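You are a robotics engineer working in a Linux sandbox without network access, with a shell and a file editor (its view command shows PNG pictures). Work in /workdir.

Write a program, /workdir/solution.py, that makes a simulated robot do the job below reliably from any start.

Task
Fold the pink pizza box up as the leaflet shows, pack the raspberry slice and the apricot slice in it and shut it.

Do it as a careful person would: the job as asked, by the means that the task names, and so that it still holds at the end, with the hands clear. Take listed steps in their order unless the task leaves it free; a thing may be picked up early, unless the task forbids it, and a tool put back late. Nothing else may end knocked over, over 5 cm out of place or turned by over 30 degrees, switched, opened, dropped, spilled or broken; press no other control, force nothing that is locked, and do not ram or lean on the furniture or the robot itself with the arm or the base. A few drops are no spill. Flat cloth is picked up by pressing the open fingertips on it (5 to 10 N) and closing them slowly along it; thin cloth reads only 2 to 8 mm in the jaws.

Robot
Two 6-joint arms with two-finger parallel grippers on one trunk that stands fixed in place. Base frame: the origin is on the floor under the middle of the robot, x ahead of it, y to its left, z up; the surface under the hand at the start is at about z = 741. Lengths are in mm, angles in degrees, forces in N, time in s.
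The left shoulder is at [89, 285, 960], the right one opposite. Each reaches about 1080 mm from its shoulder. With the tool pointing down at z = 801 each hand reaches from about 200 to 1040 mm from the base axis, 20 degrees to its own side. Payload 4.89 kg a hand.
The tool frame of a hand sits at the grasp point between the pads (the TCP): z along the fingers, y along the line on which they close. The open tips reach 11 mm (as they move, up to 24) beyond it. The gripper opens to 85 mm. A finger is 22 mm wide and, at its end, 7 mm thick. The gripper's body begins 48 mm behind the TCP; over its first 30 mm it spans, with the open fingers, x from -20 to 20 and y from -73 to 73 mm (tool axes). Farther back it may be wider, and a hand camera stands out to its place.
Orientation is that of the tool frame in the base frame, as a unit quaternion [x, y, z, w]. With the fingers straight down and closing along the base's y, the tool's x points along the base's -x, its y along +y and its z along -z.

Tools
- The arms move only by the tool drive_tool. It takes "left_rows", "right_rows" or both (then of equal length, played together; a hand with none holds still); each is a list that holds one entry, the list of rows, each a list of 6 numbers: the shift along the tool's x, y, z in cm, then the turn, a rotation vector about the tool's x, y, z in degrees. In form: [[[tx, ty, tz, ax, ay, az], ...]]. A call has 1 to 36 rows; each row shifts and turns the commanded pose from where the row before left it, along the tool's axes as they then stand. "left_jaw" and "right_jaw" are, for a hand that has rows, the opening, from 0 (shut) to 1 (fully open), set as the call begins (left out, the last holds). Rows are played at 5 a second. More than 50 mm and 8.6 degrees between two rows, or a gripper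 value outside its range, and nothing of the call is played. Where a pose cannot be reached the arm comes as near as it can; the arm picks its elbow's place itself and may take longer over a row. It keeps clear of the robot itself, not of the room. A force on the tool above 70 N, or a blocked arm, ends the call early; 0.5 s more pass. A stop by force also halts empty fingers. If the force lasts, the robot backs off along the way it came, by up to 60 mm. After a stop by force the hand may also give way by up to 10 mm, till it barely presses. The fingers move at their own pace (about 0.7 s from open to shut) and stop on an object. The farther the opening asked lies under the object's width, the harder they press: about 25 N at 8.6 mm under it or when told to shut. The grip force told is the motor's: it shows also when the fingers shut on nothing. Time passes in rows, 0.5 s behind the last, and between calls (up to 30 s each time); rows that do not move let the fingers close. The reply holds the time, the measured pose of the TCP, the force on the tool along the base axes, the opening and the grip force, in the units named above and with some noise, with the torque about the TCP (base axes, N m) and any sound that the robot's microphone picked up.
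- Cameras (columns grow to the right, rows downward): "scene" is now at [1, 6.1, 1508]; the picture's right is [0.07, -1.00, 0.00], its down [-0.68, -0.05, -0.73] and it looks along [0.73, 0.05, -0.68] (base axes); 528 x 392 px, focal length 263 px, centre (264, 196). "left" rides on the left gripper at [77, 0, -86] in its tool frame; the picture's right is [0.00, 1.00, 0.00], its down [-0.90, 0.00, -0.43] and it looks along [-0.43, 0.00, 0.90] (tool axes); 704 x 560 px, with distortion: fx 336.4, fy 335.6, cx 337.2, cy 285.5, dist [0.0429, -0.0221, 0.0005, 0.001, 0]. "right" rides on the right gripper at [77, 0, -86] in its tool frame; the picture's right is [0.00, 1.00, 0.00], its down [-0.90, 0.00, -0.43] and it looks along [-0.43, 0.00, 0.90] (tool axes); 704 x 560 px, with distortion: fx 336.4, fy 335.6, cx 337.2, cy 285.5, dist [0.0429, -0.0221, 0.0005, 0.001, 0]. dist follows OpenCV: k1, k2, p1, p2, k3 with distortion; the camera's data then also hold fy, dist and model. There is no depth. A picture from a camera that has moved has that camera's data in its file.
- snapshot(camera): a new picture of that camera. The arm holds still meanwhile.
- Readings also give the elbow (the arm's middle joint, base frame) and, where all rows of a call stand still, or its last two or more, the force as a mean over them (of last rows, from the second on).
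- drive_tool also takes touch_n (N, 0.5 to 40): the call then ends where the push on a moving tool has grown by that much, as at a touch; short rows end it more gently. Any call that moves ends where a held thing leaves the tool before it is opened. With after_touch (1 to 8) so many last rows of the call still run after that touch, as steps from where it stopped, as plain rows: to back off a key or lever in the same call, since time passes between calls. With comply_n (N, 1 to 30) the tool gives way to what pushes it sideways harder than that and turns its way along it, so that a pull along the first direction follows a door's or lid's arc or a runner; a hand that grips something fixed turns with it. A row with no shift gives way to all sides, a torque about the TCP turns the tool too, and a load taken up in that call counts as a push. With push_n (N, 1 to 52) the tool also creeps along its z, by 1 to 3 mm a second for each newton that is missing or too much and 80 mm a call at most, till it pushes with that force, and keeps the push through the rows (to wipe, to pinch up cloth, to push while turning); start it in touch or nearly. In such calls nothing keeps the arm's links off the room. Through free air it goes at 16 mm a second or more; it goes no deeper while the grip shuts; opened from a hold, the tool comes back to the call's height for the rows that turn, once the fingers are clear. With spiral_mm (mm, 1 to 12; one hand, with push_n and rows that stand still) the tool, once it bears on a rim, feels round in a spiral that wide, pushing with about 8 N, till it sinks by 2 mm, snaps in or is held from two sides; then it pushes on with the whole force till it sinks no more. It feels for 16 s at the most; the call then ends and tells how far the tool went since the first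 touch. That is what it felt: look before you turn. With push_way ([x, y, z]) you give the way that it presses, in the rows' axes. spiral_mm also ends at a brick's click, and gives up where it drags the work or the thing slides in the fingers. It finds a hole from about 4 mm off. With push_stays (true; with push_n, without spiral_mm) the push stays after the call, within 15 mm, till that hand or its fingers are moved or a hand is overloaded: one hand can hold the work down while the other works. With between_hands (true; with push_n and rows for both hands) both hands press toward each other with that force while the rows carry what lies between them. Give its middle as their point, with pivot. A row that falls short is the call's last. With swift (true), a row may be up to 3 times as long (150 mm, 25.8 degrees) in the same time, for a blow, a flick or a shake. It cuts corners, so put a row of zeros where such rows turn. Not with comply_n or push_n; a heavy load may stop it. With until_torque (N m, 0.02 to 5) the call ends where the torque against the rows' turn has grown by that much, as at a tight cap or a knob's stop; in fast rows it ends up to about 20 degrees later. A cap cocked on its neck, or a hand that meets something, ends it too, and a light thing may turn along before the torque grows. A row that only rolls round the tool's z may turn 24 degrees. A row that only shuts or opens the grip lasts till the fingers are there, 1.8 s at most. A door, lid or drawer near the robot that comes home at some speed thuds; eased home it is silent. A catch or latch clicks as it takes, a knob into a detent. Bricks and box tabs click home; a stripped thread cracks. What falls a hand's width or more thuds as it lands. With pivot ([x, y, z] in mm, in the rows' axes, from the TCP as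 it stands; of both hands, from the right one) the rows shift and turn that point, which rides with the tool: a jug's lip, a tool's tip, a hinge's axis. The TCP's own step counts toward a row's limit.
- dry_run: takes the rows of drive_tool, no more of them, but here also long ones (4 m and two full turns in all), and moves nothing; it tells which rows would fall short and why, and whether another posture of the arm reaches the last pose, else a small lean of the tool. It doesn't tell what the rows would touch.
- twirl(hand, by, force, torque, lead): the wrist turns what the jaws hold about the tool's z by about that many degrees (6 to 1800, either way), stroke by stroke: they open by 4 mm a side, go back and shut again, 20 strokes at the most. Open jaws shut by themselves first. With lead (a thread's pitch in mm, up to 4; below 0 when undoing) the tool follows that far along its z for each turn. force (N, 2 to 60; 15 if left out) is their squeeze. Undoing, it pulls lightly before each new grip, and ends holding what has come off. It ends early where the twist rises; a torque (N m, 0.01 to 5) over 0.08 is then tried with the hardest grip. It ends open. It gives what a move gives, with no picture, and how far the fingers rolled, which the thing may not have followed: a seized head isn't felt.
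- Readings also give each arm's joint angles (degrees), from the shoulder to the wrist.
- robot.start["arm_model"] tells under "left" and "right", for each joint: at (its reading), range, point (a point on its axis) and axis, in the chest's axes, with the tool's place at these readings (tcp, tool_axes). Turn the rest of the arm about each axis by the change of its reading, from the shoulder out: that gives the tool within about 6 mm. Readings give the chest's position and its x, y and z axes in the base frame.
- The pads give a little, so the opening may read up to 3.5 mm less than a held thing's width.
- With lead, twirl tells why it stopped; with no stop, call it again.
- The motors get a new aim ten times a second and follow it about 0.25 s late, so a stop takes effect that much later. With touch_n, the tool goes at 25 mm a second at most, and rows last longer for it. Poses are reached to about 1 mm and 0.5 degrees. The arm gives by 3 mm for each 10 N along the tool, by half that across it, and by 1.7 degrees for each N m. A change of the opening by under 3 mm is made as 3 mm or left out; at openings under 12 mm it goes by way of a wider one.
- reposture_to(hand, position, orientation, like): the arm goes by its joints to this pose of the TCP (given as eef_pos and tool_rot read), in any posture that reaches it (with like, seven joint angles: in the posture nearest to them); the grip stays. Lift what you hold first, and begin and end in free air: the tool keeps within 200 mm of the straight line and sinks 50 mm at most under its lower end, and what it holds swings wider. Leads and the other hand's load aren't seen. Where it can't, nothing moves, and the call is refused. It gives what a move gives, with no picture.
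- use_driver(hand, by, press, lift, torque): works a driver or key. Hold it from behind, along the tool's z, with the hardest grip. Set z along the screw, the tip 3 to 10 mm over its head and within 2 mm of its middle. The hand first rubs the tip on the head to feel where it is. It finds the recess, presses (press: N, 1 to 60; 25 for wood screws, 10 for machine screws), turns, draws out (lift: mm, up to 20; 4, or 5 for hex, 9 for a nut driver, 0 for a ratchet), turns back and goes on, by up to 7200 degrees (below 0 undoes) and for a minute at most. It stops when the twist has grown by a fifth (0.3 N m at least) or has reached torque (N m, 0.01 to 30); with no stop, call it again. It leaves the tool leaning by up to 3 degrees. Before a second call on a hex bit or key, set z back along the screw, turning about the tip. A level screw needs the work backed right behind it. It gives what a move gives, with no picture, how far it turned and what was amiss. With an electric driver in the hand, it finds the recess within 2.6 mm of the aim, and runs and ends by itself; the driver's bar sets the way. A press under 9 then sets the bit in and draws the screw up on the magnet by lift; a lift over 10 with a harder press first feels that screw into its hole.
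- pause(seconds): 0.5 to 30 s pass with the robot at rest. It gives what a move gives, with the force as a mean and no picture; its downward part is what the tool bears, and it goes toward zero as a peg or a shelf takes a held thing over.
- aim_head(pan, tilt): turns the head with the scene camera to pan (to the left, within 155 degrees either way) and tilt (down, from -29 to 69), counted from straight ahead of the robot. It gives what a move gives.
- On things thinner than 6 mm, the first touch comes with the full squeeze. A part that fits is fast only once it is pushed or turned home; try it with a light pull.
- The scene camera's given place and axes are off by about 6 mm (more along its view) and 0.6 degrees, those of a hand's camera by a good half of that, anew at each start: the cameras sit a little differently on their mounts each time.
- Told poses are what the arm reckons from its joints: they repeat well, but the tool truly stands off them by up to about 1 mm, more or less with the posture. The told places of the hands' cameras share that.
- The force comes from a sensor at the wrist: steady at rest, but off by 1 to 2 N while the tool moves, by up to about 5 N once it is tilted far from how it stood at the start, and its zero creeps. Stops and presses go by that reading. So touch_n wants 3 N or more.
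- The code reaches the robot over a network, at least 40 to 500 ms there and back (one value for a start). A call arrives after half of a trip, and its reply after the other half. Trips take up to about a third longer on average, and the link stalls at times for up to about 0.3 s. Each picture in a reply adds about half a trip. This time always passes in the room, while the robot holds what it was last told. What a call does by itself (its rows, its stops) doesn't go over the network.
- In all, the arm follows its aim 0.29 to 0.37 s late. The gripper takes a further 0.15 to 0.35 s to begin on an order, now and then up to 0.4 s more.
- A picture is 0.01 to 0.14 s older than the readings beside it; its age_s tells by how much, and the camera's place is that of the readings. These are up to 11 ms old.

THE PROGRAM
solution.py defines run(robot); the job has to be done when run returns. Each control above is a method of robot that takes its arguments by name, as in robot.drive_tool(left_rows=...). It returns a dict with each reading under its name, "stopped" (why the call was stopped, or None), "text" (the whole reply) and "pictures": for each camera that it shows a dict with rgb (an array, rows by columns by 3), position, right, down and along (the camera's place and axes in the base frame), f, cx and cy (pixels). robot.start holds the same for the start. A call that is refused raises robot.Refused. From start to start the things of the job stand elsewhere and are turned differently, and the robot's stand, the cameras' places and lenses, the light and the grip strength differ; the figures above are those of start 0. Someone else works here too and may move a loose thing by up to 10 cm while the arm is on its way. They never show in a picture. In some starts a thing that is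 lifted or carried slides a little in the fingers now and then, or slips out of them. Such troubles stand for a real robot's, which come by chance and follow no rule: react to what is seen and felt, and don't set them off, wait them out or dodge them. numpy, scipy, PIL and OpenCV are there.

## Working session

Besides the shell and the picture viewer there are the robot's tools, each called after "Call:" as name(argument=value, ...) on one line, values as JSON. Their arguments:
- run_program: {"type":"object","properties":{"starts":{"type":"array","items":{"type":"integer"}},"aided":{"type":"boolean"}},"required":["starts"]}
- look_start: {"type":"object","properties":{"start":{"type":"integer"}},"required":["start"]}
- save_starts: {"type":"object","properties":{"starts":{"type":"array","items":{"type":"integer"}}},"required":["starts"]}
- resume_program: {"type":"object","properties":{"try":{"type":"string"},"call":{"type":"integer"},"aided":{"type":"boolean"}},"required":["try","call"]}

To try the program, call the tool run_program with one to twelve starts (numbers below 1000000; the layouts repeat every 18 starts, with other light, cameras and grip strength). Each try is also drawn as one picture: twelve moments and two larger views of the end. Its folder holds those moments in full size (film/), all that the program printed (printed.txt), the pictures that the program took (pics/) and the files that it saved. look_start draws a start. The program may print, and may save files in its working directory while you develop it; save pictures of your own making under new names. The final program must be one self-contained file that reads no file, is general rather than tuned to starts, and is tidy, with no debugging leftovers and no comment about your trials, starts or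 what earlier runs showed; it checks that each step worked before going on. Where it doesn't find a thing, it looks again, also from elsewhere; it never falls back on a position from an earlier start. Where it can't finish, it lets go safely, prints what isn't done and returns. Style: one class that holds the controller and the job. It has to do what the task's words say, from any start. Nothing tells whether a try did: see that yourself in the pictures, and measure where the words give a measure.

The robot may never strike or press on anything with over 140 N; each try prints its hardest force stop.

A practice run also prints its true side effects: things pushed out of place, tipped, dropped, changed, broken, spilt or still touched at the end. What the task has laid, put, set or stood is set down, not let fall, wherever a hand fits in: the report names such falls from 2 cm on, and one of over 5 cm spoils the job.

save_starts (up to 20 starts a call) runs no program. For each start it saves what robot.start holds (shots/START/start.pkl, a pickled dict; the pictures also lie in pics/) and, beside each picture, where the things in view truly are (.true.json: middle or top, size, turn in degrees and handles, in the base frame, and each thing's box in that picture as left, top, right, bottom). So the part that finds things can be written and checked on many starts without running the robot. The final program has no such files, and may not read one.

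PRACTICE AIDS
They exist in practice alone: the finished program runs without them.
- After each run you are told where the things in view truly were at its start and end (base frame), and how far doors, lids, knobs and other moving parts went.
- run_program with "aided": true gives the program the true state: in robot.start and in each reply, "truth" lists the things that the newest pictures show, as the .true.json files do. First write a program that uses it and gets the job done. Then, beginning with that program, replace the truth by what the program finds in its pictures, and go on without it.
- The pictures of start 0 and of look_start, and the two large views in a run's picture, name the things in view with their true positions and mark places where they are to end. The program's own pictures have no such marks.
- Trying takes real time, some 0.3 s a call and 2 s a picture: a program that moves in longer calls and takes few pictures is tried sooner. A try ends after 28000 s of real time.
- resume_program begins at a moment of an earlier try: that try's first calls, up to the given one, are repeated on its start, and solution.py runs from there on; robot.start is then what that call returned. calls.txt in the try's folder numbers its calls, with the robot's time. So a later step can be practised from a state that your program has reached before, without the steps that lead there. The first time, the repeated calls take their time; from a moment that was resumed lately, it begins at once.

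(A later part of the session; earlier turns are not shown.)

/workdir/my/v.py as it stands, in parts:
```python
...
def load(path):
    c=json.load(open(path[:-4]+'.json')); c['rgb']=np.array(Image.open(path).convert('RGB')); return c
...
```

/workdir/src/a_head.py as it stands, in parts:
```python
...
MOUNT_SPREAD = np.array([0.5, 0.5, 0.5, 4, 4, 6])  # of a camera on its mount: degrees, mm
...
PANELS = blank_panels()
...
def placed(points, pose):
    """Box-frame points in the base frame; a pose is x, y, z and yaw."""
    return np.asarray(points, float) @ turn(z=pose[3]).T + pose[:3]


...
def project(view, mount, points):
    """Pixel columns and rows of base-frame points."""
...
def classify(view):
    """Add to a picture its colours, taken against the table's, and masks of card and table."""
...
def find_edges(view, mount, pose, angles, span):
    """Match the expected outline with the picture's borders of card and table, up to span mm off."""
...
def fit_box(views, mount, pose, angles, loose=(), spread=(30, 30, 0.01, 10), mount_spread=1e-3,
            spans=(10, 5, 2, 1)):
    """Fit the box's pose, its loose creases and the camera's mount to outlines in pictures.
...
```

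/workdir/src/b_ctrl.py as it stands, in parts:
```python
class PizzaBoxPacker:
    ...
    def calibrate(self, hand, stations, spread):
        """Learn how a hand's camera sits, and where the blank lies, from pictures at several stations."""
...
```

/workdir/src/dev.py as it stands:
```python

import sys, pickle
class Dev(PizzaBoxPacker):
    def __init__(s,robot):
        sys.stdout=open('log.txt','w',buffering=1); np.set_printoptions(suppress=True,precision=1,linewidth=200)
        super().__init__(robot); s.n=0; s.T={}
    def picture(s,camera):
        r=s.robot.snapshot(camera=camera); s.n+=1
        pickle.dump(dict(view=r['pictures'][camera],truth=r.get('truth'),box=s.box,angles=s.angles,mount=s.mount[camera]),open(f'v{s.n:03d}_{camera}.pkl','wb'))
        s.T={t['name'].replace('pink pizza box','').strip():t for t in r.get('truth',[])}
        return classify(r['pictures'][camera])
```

```bash
cd /workdir
cat > my/t2.py <<'E'
import sys,time,pickle,glob
from PIL import Image
exec(open('src/a_head.py').read())
np.set_printoptions(suppress=True,precision=1)
res={}
for st in (10,17,7,3):
    D=[pickle.load(open(f,'rb')) for f in sorted(glob.glob(f'runs/031_start{st}/v*_left.pkl'))]; V=[classify(d['view']) for d in D]; t=time.time()
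    m,p,a,sh=fit_box(V,np.zeros(6),D[0]['box'],D[0]['angles'],(),(30,30,10,10),MOUNT_SPREAD,(20,10,5,2,1)); print(sh,time.time()-t)
    for v in V:
        (n,f,found,ac),c=find_edges(v,m,p,a,2); P=placed(f,p); e=((found-project(v,m,P))*ac).sum(1)*np.linalg.norm(P-v['position'],axis=1)/336
        for ni,fi,ei in zip(n,f,e):
            o=PANELS[ni][3]; d=[abs(np.linalg.norm(fi[:2]-o[i,:2])+np.linalg.norm(fi[:2]-o[(i+1)%len(o),:2])-np.linalg.norm(o[i]-o[(i+1)%len(o)])) for i in range(len(o))]
            res.setdefault((ni,int(np.argmin(d))),[]).append(ei)
        print('  single',fit_box([v],m,p,a)[1]-p,end='')
    if st==10:
        X,Y=np.mgrid[-130:0:.25,60:280:.25]; uv=project(V[4],m,placed(np.stack([X,Y,0*X+2.8],-1),p)).astype(np.float32); im=cv2.remap(V[4]['rgb'],uv[...,0],uv[...,1],cv2.INTER_CUBIC)
        for k,(_,_,_,o) in PANELS.items(): cv2.polylines(im,[np.round((o[:,1::-1]-[60,-130])*4).astype(np.int32)],True,(0,255,0))
        X,Y=np.mgrid[-130:0:.25,-165:-55:.25]; uv=project(V[3],m,placed(np.stack([X,Y,0*X+2.8],-1),p)).astype(np.float32); im2=cv2.remap(V[3]['rgb'],uv[...,0],uv[...,1],cv2.INTER_CUBIC)
        for k,(_,_,_,o) in PANELS.items(): cv2.polylines(im2,[np.round((o[:,1::-1]-[-165,-130])*4).astype(np.int32)],True,(0,255,0))
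        top=np.hstack([im2,im])
print([(str(k[0]),k[1],len(v),round(float(np.median(v)),1)) for k,v in sorted(res.items()) if len(v)>15])
ims=[cv2.resize(pickle.load(open(f'runs/031_start{st}/v{i:03d}_right.pkl','rb'))['view']['rgb'],(440,350),interpolation=cv2.INTER_AREA) for st,i in ((17,10),(17,11),(7,10),(7,12),(10,10),(10,13))]
Image.fromarray(np.vstack([top,np.hstack(ims[:3]),np.hstack(ims[3:])])).save('my/a.png')
E
python3 my/t2.py
```

```text
0.9442292796281953 0.6125681400299072
  single [-0.1  0.1  0.  -0.1]  single [-0.   0.1 -0.   0. ]  single [-0.1 -0.1 -0.  -0. ]  single [ 0.   0.5 -0.  -0. ]  single [ 0.1 -0.4  0.   0.1]0.9255711127487104 0.6416380405426025
  single [ 0.  -0.2  0.  -0.1]  single [-0.1  0.  -0.   0. ]  single [-0.1  0.1 -0.  -0. ]  single [-0.2  0.5 -0.   0. ]  single [ 0.5 -0.8  0.   0.1]0.9175257731958762 0.5810847282409668
  single [ 0.   0.1  0.  -0. ]  single [-0.1 -0.2 -0.   0. ]  single [-0.1  0.2  0.  -0. ]  single [ 0.   0.6 -0.  -0.1]  single [-0.  -0.9  0.   0.1]0.9025604551920341 0.6467838287353516
  single [-0.1 -0.1 -0.  -0.1]  single [-0.1  0.1 -0.   0. ]  single [ 0.1 -0.1  0.  -0. ]  single [-0.3  0.4 -0.  -0. ]  single [ 0.4 -0.3  0.   0. ][('back', 1, 33, 1.4), ('back', 2, 44, -0.1), ('far back ear', 0, 93, 0.2), ('far back ear', 1, 85, -0.2), ('far back ear', 2, 109, 0.3), ('far front ear', 0, 84, 0.2), ('far front ear', 1, 64, -0.6), ('far front ear', 2, 74, -0.5), ('far side', 1, 443, 0.2), ('far wing', 0, 108, 2.4), ('far wing', 1, 112, 1.0), ('far wing', 2, 225, 0.2), ('far wing', 3, 125, 0.4), ('flap', 0, 99, 0.9), ('flap', 1, 334, -0.8), ('flap', 2, 155, 1.0), ('front', 1, 32, 1.1), ('inner', 0, 118, -0.1), ('inner', 1, 25, -0.9), ('inner', 3, 56, -0.3), ('inner', 5, 156, -0.8), ('inner', 7, 79, -0.3), ('inner', 9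, 27, -1.0), ('inner', 10, 158, 0.1), ('lid', 0, 52, 0.7), ('lid', 1, 38, 0.7), ('lid', 2, 60, 1.3), ('near back ear', 0, 120, 0.1), ('near back ear', 1, 106, -0.4), ('near back ear', 2, 88, -0.1), ('near back ear', 3, 76, 0.3), ('near front ear', 0, 110, 0.3), ('near front ear', 1, 51, -0.8), ('near front ear', 2, 61, -0.5), ('near front ear', 3, 28, 0.1), ('near side', 1, 544, 0.1), ('near wing', 0, 90, 2.2), ('near wing', 1, 139, 0.8), ('near wing', 2, 328, -0.0), ('near wing', 3, 113, 0.4), ('top', 2, 21, 0.6)]
```

View /workdir/my/a.png

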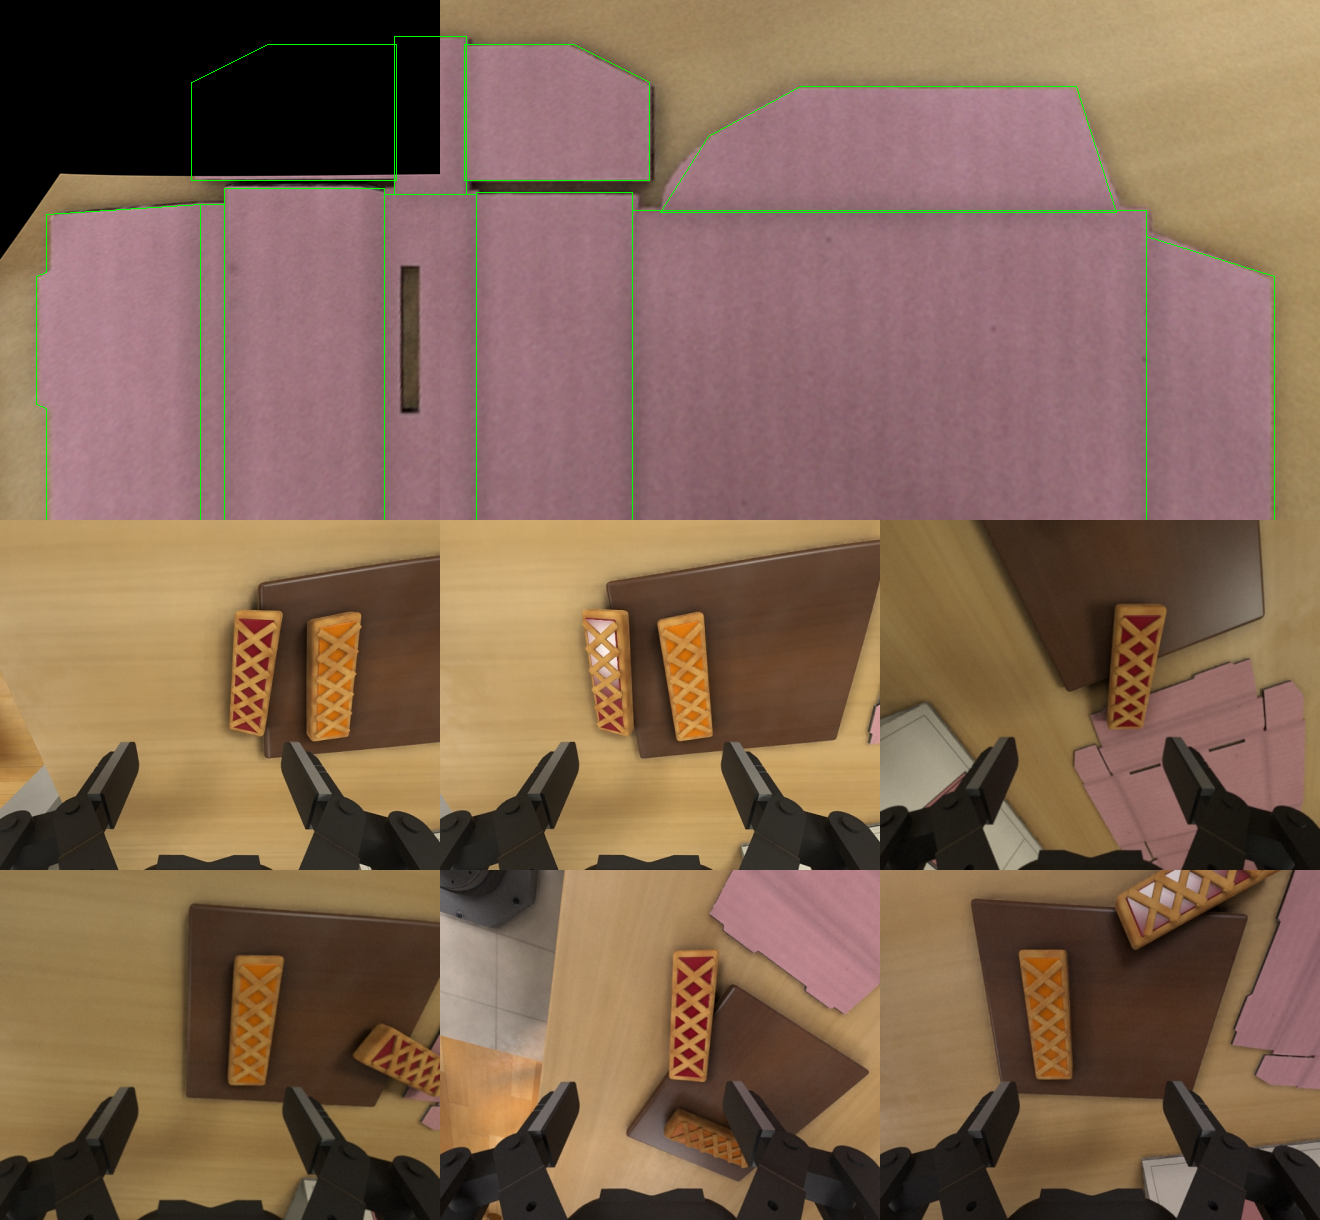

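```bash
cd /workdir && cat src/a_head.py
```

```text
"""Fold the pink pizza box, pack both slices in it and shut it.

Poses are given in the box frame: its origin lies on the table under the middle of the box's
floor, y points from the front wall to the lid and x from the near side to the far one. A
waypoint is a pair of the place between the fingertips and the attitude of the tool.
"""
import cv2
import numpy as np
from scipy import ndimage
from scipy.optimize import least_squares, minimize
from scipy.spatial.transform import Rotation

CARD = 2.8
HALF = CARD / 2
FINGER = 11.0  # half the width of a finger
OPEN = 85.0
SLICE = np.array([110.0, 34.0, 17.0])
BOARD = 12.0
MOUNT_SPREAD = np.array([0.5, 0.5, 0.5, 4, 4, 6])  # of a camera on its mount: degrees, mm


def cos(angle):
    return np.cos(np.radians(angle))


def sin(angle):
    return np.sin(np.radians(angle))


def unit(vector):
    return np.asarray(vector, float) / np.linalg.norm(vector, axis=-1, keepdims=True)


def turn(x=0.0, y=0.0, z=0.0):
    """Matrix of a rotation vector given in degrees."""
    return Rotation.from_rotvec([x, y, z], degrees=True).as_matrix()


def tool(yaw=0.0, lean=0.0, toward=0.0):
    """Fingers down, closing along y, then turned by yaw, with the wrist leaning to a bearing."""
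    return turn(-lean * sin(toward), lean * cos(toward)) @ turn(z=yaw) @ np.diag([-1.0, 1, -1])


def tip_length(opening):
    """How far the fingertips reach beyond the TCP; they swing on a linkage."""
    return np.sqrt(57.5 ** 2 - (opening / 2 - 5.7) ** 2) - 33.7


def blank_panels():
    """The flat blank: name -> (parent, point on the crease, way from the crease, outline)."""
    def whole(*half):
        return list(half) + [(-x, y) for x, y in reversed(half)]

    panels = {
        "floor": (None, (0, 0), (0, 1), whole((81.5, -69), (81.5, 69))),
        "front": ("floor", (0, -69), (0, -1), whole((83, -69), (83, -109))),
        "top": ("front", (0, -109), (0, -1), whole((79, -109), (79, -115))),
        "inner": ("top", (0, -115), (0, -1), whole(
            (79, -115), (76.5, -153.5), (62, -153.5), (61, -156), (29, -156), (28, -153.5))),
        "back": ("floor", (0, 69), (0, 1), whole((82, 69), (82, 108))),
        "lid": ("back", (0, 108), (0, 1), whole((77.5, 108), (77.5, 236.5))),
        "flap": ("lid", (0, 236.5), (0, 1), whole((71, 236.5), (61, 268.5))),
    }
    for side, sign in (("near", -1), ("far", 1)):
        wall = side + " side"
        for name, parent, crease, way, outline in (
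                ("side", "floor", (81.5, 25), (1, 0),
                 [(81.5, -66.5), (121, -66.5), (121, 66.5), (81.5, 66.5)]),
                ("back ear", wall, (102, 66), (0, 1),
                 [(119, 66), (119, 93.3), (109.5, 112.3), (85, 112.3), (85, 66)]),
                ("front ear", wall, (102, -66), (0, -1),
                 [(119, -66), (119, -98.3), (109.5, -117.3), (85, -117.3), (85, -66)]),
                ("wing", "lid", (77, 190), (1, 0),
                 [(77, 115), (96, 127), (108.5, 150), (108.5, 219), (77, 229)])):
            panels[f"{side} {name}"] = (parent, *(np.multiply(part, (sign, 1))
                                                  for part in (crease, way, outline)))
    return {name: (parent, np.array([*crease, HALF]), np.array([*way, 0.0]),
                   np.array([(*corner, HALF) for corner in outline]))
            for name, (parent, crease, way, outline) in panels.items()}


PANELS = blank_panels()


def folded(name, points, angles):
    """Where points of a panel of the flat blank lie once the creases stand at these angles."""
    while name != "floor":
        parent, crease, way, _ = PANELS[name]
        if angles[name]:
            points = (points - crease) @ turn(angles[name] * way[1], -angles[name] * way[0]).T + crease
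        name = parent
    return points


def along_outline(outline, spacing):
    """Evenly spaced points on a closed outline, and its direction at each."""
    points, directions = [], []
    for start, end in zip(outline, np.roll(outline, -1, axis=0)):
        count = int(np.linalg.norm(end - start) / spacing)
        points += [start + (end - start) * (i + 0.5) / count for i in range(count)]
        directions += [unit(end - start)] * count
    return np.array(points), np.array(directions)


def placed(points, pose):
    """Box-frame points in the base frame; a pose is x, y, z and yaw."""
    return np.asarray(points, float) @ turn(z=pose[3]).T + pose[:3]


def camera_pose(view, mount):
    """Place and axes of a picture's camera, corrected for how it sits on its mount."""
    axes = np.column_stack([view["right"], view["down"], view["along"]])
    return view["position"] + axes @ mount[3:], axes @ turn(*mount[:3])


def project(view, mount, points):
    """Pixel columns and rows of base-frame points."""
    place, axes = camera_pose(view, mount)
    local = (points - place) @ axes
    x, y = (local[..., i] / np.maximum(local[..., 2], 1) for i in (0, 1))
    k1, k2, p1, p2, k3 = view.get("dist", np.zeros(5))
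    r2 = np.minimum(x * x + y * y, 2.0)
    radial = 1 + r2 * (k1 + r2 * (k2 + r2 * k3))
    x, y = (x * radial + 2 * p1 * x * y + p2 * (r2 + 2 * x * x),
            y * radial + 2 * p2 * x * y + p1 * (r2 + 2 * y * y))
    return np.stack([view["f"] * x + view["cx"], view.get("fy", view["f"]) * y + view["cy"]], -1)


def sample(image, pixels):
    """Interpolated values of a one-channel picture; zero outside it."""
    return ndimage.map_coordinates(image, [pixels[..., 1], pixels[..., 0]], float, order=1)


def classify(view):
    """Add to a picture its colours, taken against the table's, and masks of card and table."""
    level = np.log(cv2.GaussianBlur(np.asarray(view["rgb"], np.float32), (0, 0), 0.8) + 4)
    red, blue, light = level[..., 0] - level[..., 1], level[..., 2] - level[..., 1], level[..., 1]
    table, shade = light > 0, -0.43
    for tolerance in (0.15, 0.08, 0.08):
        alike = (abs(blue - shade) < tolerance) & (abs(red - 0.19) < 0.14) & (light > 4.2)
        if alike.any():
            table, shade = alike, np.median(blue[alike])
    red, blue, light = (channel - np.median(channel[table]) for channel in (red, blue, light))
    return dict(view, red=red, blue=blue, light=light,
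                pink=(blue > 0.25) & (red > 0.02) & (light > -1.7),
                wood=(abs(blue) < 0.18) & (abs(red - 0.03) < 0.14) & (light > -0.9))


def silhouette(view, mount, pose, angles):
    """Points on the box's outline in a picture: panels, flat places and outward directions."""
    place, _ = camera_pose(view, mount)
    mask = np.zeros(view["pink"].shape, np.uint8)
    names, flats, points, normals = [], [], [], []
    for name, (_, _, _, outline) in PANELS.items():
        def world(flat):
            return placed(folded(name, flat, angles), pose)

        for depth in np.linspace(-HALF, HALF, 5):
            corners = np.clip(project(view, mount, world(outline + [0, 0, depth])), -3000, 3000)
            cv2.fillPoly(mask, [np.round(corners * 8).astype(np.int32)], 1, shift=3)
        middle, direction = along_outline(outline, 5)
        for flat in (middle - [0, 0, HALF], middle + [0, 0, HALF]):
            names += [name] * len(flat)
            flats.append(flat)
            points.append(world(flat))
            normals.append(unit(np.cross(world(flat + direction) - points[-1], points[-1] - place)))
    flats, points, normals = (np.vstack(part) for part in (flats, points, normals))
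    pixels = project(view, mount, points)
    across = unit(project(view, mount, points + normals) - pixels)
    ahead, behind = (sample(mask, pixels + side * across) for side in (1.8, -1.8))
    keep = (abs(ahead - behind) > 0.9) & ((pixels > 6) & (pixels < np.array(mask.shape[::-1]) - 7)).all(1)
    normals *= np.sign(behind - ahead)[:, None]
    return np.array(names)[keep], flats[keep], normals[keep] @ turn(z=pose[3])


def fold_all(names, flats, angles):
    points = np.empty_like(flats)
    for name in set(names):
        points[names == name] = folded(name, flats[names == name], angles)
    return points


def find_edges(view, mount, pose, angles, span):
    """Match the expected outline with the picture's borders of card and table, up to span mm off."""
    names, flats, normals = silhouette(view, mount, pose, angles)
    points = fold_all(names, flats, angles)
    pixels = project(view, mount, placed(points, pose))
    across = project(view, mount, placed(points + normals, pose)) - pixels
    scale = np.linalg.norm(across, axis=1, keepdims=True)
    across /= scale
    offsets = np.linspace(-1, 1, 81) * (span * scale + 1.5)

    def profile(channel, shift):
        return sample(view[channel], pixels[:, None] + (offsets + shift)[..., None] * across[:, None])

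    border = (profile("pink", -2 - CARD * scale) > 0.5) & (profile("wood", 3.5) > 0.5)
    drop = (profile("blue", -1.2) - profile("blue", 1.2)) * border
    rows = np.arange(len(pixels))
    best = np.argmax(drop * (1 - 0.3 * np.linspace(-1, 1, 81) ** 2), axis=1)
    near = abs(offsets - offsets[rows, best][:, None]) < 2
    weight = np.maximum(drop - 0.5 * drop[rows, best][:, None], 0) * near + 1e-9
    found = pixels + across * ((weight * offsets).sum(1) / weight.sum(1))[:, None]
    good = drop[rows, best] > 0.1
    in_sight = good | (np.maximum(profile("pink", 0), profile("wood", 0)).mean(1) > 0.7)
    return (names[good], flats[good], found[good], across[good]), in_sight.sum()


def fit_box(views, mount, pose, angles, loose=(), spread=(30, 30, 0.01, 10), mount_spread=1e-3,
            spans=(10, 5, 2, 1)):
    """Fit the box's pose, its loose creases and the camera's mount to outlines in pictures.

    Returns these three and the share of the outline in sight that was matched.
    """
    prior = np.concatenate([pose, mount, [angles[name] for name in loose]])
    spread = np.concatenate([spread, np.broadcast_to(mount_spread, 6), np.full(len(loose), 10.0)])

    def unpack(scaled):
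        values = prior + scaled * spread
        return values[4:10], values[:4], {**angles, **dict(zip(loose, values[10:]))}

    def misses(scaled):
        new_mount, new_pose, new_angles = unpack(scaled)
        parts = []
        for view, ((names, flats, found, across), _) in zip(views, matches):
            pixels = project(view, new_mount, placed(fold_all(names, flats, new_angles), new_pose))
            miss = ((pixels - found) * across).sum(1)
            parts.append(miss / (1 + miss * miss) ** 0.3)
        return np.concatenate(parts + [scaled])

    state = np.zeros(len(prior))
    for span in spans:
        matches = [find_edges(view, *unpack(state), span) for view in views]
        state = least_squares(misses, state, method="lm", xtol=1e-4, ftol=1e-4).x
    matched = sum(len(edges[0]) for edges, _ in matches)
    return (*unpack(state), matched / max(30, sum(count for _, count in matches)))


def search_box(view, mount, pose, angles, distance, yaws):
    """Rough pose of the box from a search all round a guess."""
    steps = np.arange(-distance, distance + 1, 8.0)
    shifts = np.array([(x, y, 0) for x in steps for y in steps])
    best = (-1, pose)
    for yaw in yaws:
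        trial = pose + [0, 0, 0, yaw]
        names, flats, normals = (part[::3] for part in silhouette(view, mount, trial, angles))
        points = fold_all(names, flats, angles)
        inner, outer = (project(view, mount, placed(points + side * normals, trial) + shifts[:, None])
                        for side in (-9, 9))
        score = (sample(view["pink"], inner) * sample(view["wood"], outer)).sum(1)
        if score.max() > best[0]:
            best = (score.max(), trial + [*shifts[score.argmax()], 0])
    return best[1]
```

```bash
cd /workdir && cat src/b_ctrl.py && cat src/dev.py
```

```text
class PizzaBoxPacker:
    """The controller of both arms, and the job."""

    def __init__(self, robot):
        self.robot = robot
        self.reading = robot.start
        self.aim = {hand: self.measured(hand) for hand in ("left", "right")}
        self.opening = {"left": OPEN, "right": OPEN}
        self.mount = {camera: np.zeros(6) for camera in ("left", "right", "scene")}
        self.box = np.array([0.0, 0.0, 741.0, 0.0])
        self.angles = dict.fromkeys(PANELS, 0.0)
        self.side_lean = np.eye(3)  # of the right hand, where its arm would fall short upright

    # ----- Moving and feeling -----

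    def measured(self, hand):
        return (np.array(self.reading[hand + "_eef_pos"], float),
                Rotation.from_quat(self.reading[hand + "_tool_rot"]).as_matrix())

    def waypoint(self, hand):
        """Where a hand is now."""
        place, axes = self.measured(hand)
        tip = place + axes[:, 2] * tip_length(self.width(hand))
        back = turn(z=-self.box[3])
        return back @ (tip - self.box[:3]), back @ axes

    def width(self, hand):
        return self.reading[hand + "_grip_width"]

    def force(self, hand):
        return turn(z=-self.box[3]) @ self.reading[hand + "_force"]

    def move(self, hand, path, attitude=None, jaw=None, step=40, rest=0, **options):
        """Lead the fingertips along waypoints, or along points at one attitude.

        Rows are step mm long at most; rest rows stand still at the end. Tells whether the path
        was played to its end.
        """
        if jaw is not None:
            self.opening[hand] = jaw
            options[hand + "_jaw"] = float(jaw / OPEN)
        place, axes = self.aim[hand]
        rows = []
        for tip, goal_axes in path if attitude is None else [(point, attitude) for point in path]:
            goal_axes = turn(z=self.box[3]) @ goal_axes
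            goal = placed(tip, self.box) - goal_axes[:, 2] * tip_length(self.opening[hand])
            swing = Rotation.from_matrix(axes.T @ goal_axes).as_rotvec(degrees=True)
            count = int(max(np.linalg.norm(goal - place) / step, np.linalg.norm(swing) / 8)) + 1
            for _ in range(count):
                rows.append(np.concatenate([axes.T @ (goal - place) / 10, swing]) / count)
                axes = axes @ turn(*swing / count)
            place = goal
        rows = np.array(rows + [np.zeros(6)] * rest).tolist()
        for first in range(0, len(rows), 36):
            self.reading = self.robot.drive_tool(**{hand + "_rows": [rows[first:first + 36]]}, **options)
            if self.reading["stopped"] or "out of reach" in self.reading["text"]:
                self.aim = {name: self.measured(name) for name in self.aim}
                why = self.reading["stopped"] or "a pose is out of reach"
                if "touch_n" in options or "left the tool" in why:
                    return False
                raise RuntimeError(f"the {hand} arm was held up ({why})")
        self.aim[hand] = place, axes
        return True

    def hover(self, hand, path, attitude=None, **options):
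        """Move to a place in free air, and count further steps from where the hand truly came."""
        done = self.move(hand, path, attitude, rest=1, **options)
        self.aim[hand] = self.measured(hand)
        return done

    def rise(self, hand, height, **options):
        tip, attitude = self.waypoint(hand)
        return self.hover(hand, [(tip[0], tip[1], max(height, tip[2]))], attitude, step=25, **options)

    def hold_down(self, hand, point, attitude, force=42, above=70):
        """Pin the box to the table with shut fingertips; the push stays while the other hand works."""
        point = point + np.array([0, 0, FINGER * abs(attitude[2, 0]) + 7 * abs(attitude[2, 1])])
        self.hover(hand, [(point[0], point[1], above), point + [0, 0, 6]], attitude, jaw=0)
        free = self.force(hand)
        # The arm creeps outward under load, so the push is aimed a little toward the robot.
        way = attitude.T @ unit([-0.17, 0, -1])
        self.move(hand, [point + [0, 0, 0.5]], attitude, rest=3,
                  push_n=force, push_way=way.tolist(), push_stays=True)
        if (self.force(hand) - free)[2] < force / 2 or abs(self.waypoint(hand)[0][2] - point[2]) > 5:
            raise RuntimeError("the box could not be held down")

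    def let_go(self, hand, height=70):
        """End a hold; its push has left the arm's aim well below the hand."""
        self.aim[hand] = self.measured(hand)
        self.rise(hand, height + 25)

    def park(self, hand):
        """Take a hand up and to its own side, out of the head camera's sight of the table."""
        self.rise(hand, 150)
        place = np.array([430, 560 if hand == "left" else -480, self.box[2] + 260])
        back = turn(z=-self.box[3])
        self.hover(hand, [back @ (place - self.box[:3])], back @ tool())

    def spare_reach(self, hand, tip, axes):
        """How much farther an arm could stretch at base-frame poses of its shut fingertips."""
        model = self.robot.start["arm_model"][hand]
        wrist = tip - 265 * axes[:, 2] - model["point"][0] - self.robot.start["chest position"]
        distance = np.maximum(np.hypot(wrist[..., 0], wrist[..., 1]), 134)
        bearing = (np.arctan2(wrist[..., 1], wrist[..., 0])
                   + np.arcsin(133 / distance) * (1 if hand == "left" else -1))
        pitch = np.arctan2(axes[0, 2] * np.cos(bearing) + axes[1, 2] * np.sin(bearing), -axes[2, 2])
        return 817 - np.hypot(np.sqrt(distance ** 2 - 133 ** 2) - 100 * np.cos(pitch),
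                              wrist[..., 2] - 100 * np.sin(pitch))

    # ----- Finding the box -----

    def picture(self, camera):
        return classify(self.robot.snapshot(camera=camera)["pictures"][camera])

    def picture_from(self, hand, tip, attitude):
        self.hover(hand, [tip], attitude, jaw=OPEN)
        return self.picture(hand)

    def table_grid(self):
        """Base-frame points of the table's plane, 4 mm apart."""
        x, y = np.mgrid[200:1300:4, -900:1000:4]
        return np.stack([x, y, np.full(x.shape, self.box[2])], -1)

    def spot_blank(self, view):
        """Pose of the flat blank in a picture of the head camera, or None."""
        grid, mount = self.table_grid(), self.mount["scene"]
        pink = ndimage.binary_opening(sample(view["pink"], project(view, mount, grid)) > 0.5, iterations=2)
        labels, count = ndimage.label(pink)
        if not count:
            return None
        patch = grid[labels == np.bincount(labels[pink]).argmax()]
        long_way = np.linalg.eigh(np.cov(patch[:, :2].T))[1][:, 1]
        fits = []
        for way in (long_way, -long_way):
            guess = np.array([*(patch.mean(0) - [*(50 * way), 0]), np.degrees(np.arctan2(-way[0], way[1]))])
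            guess = search_box(view, mount, guess, self.angles, 48, range(-9, 10, 3))
            fits.append(fit_box([view], mount, guess, self.angles))
        _, pose, _, share = max(fits, key=lambda fit: fit[3])
        return pose if share > 0.7 else None

    def find_blank(self):
        """Find the blank with the head camera, looking about if need be."""
        for pan in (None, 0, 30, -30):
            if pan is not None:
                self.reading = self.robot.aim_head(pan=pan, tilt=45)
            view = self.picture("scene")
            pose = self.spot_blank(view)
            if pose is not None:
                self.box = pose
                return view
        raise RuntimeError("the flat box was not found")

    def calibrate(self, hand, stations, spread):
        """Learn how a hand's camera sits, and where the blank lies, from pictures at several stations."""
        views = [self.picture_from(hand, *station) for station in stations]
        mount, pose, _, share = fit_box(views, np.zeros(6), self.box, self.angles, (), spread,
                                        MOUNT_SPREAD, (20, 10, 5, 2, 1))
        if share > 0.85:
            self.mount[hand], self.box = mount, pose
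        return share > 0.85


import sys, pickle
class Dev(PizzaBoxPacker):
    def __init__(s,robot):
        sys.stdout=open('log.txt','w',buffering=1); np.set_printoptions(suppress=True,precision=1,linewidth=200)
        super().__init__(robot); s.n=0; s.T={}
    def picture(s,camera):
        r=s.robot.snapshot(camera=camera); s.n+=1
        pickle.dump(dict(view=r['pictures'][camera],truth=r.get('truth'),box=s.box,angles=s.angles,mount=s.mount[camera]),open(f'v{s.n:03d}_{camera}.pkl','wb'))
        s.T={t['name'].replace('pink pizza box','').strip():t for t in r.get('truth',[])}
        return classify(r['pictures'][camera])
```

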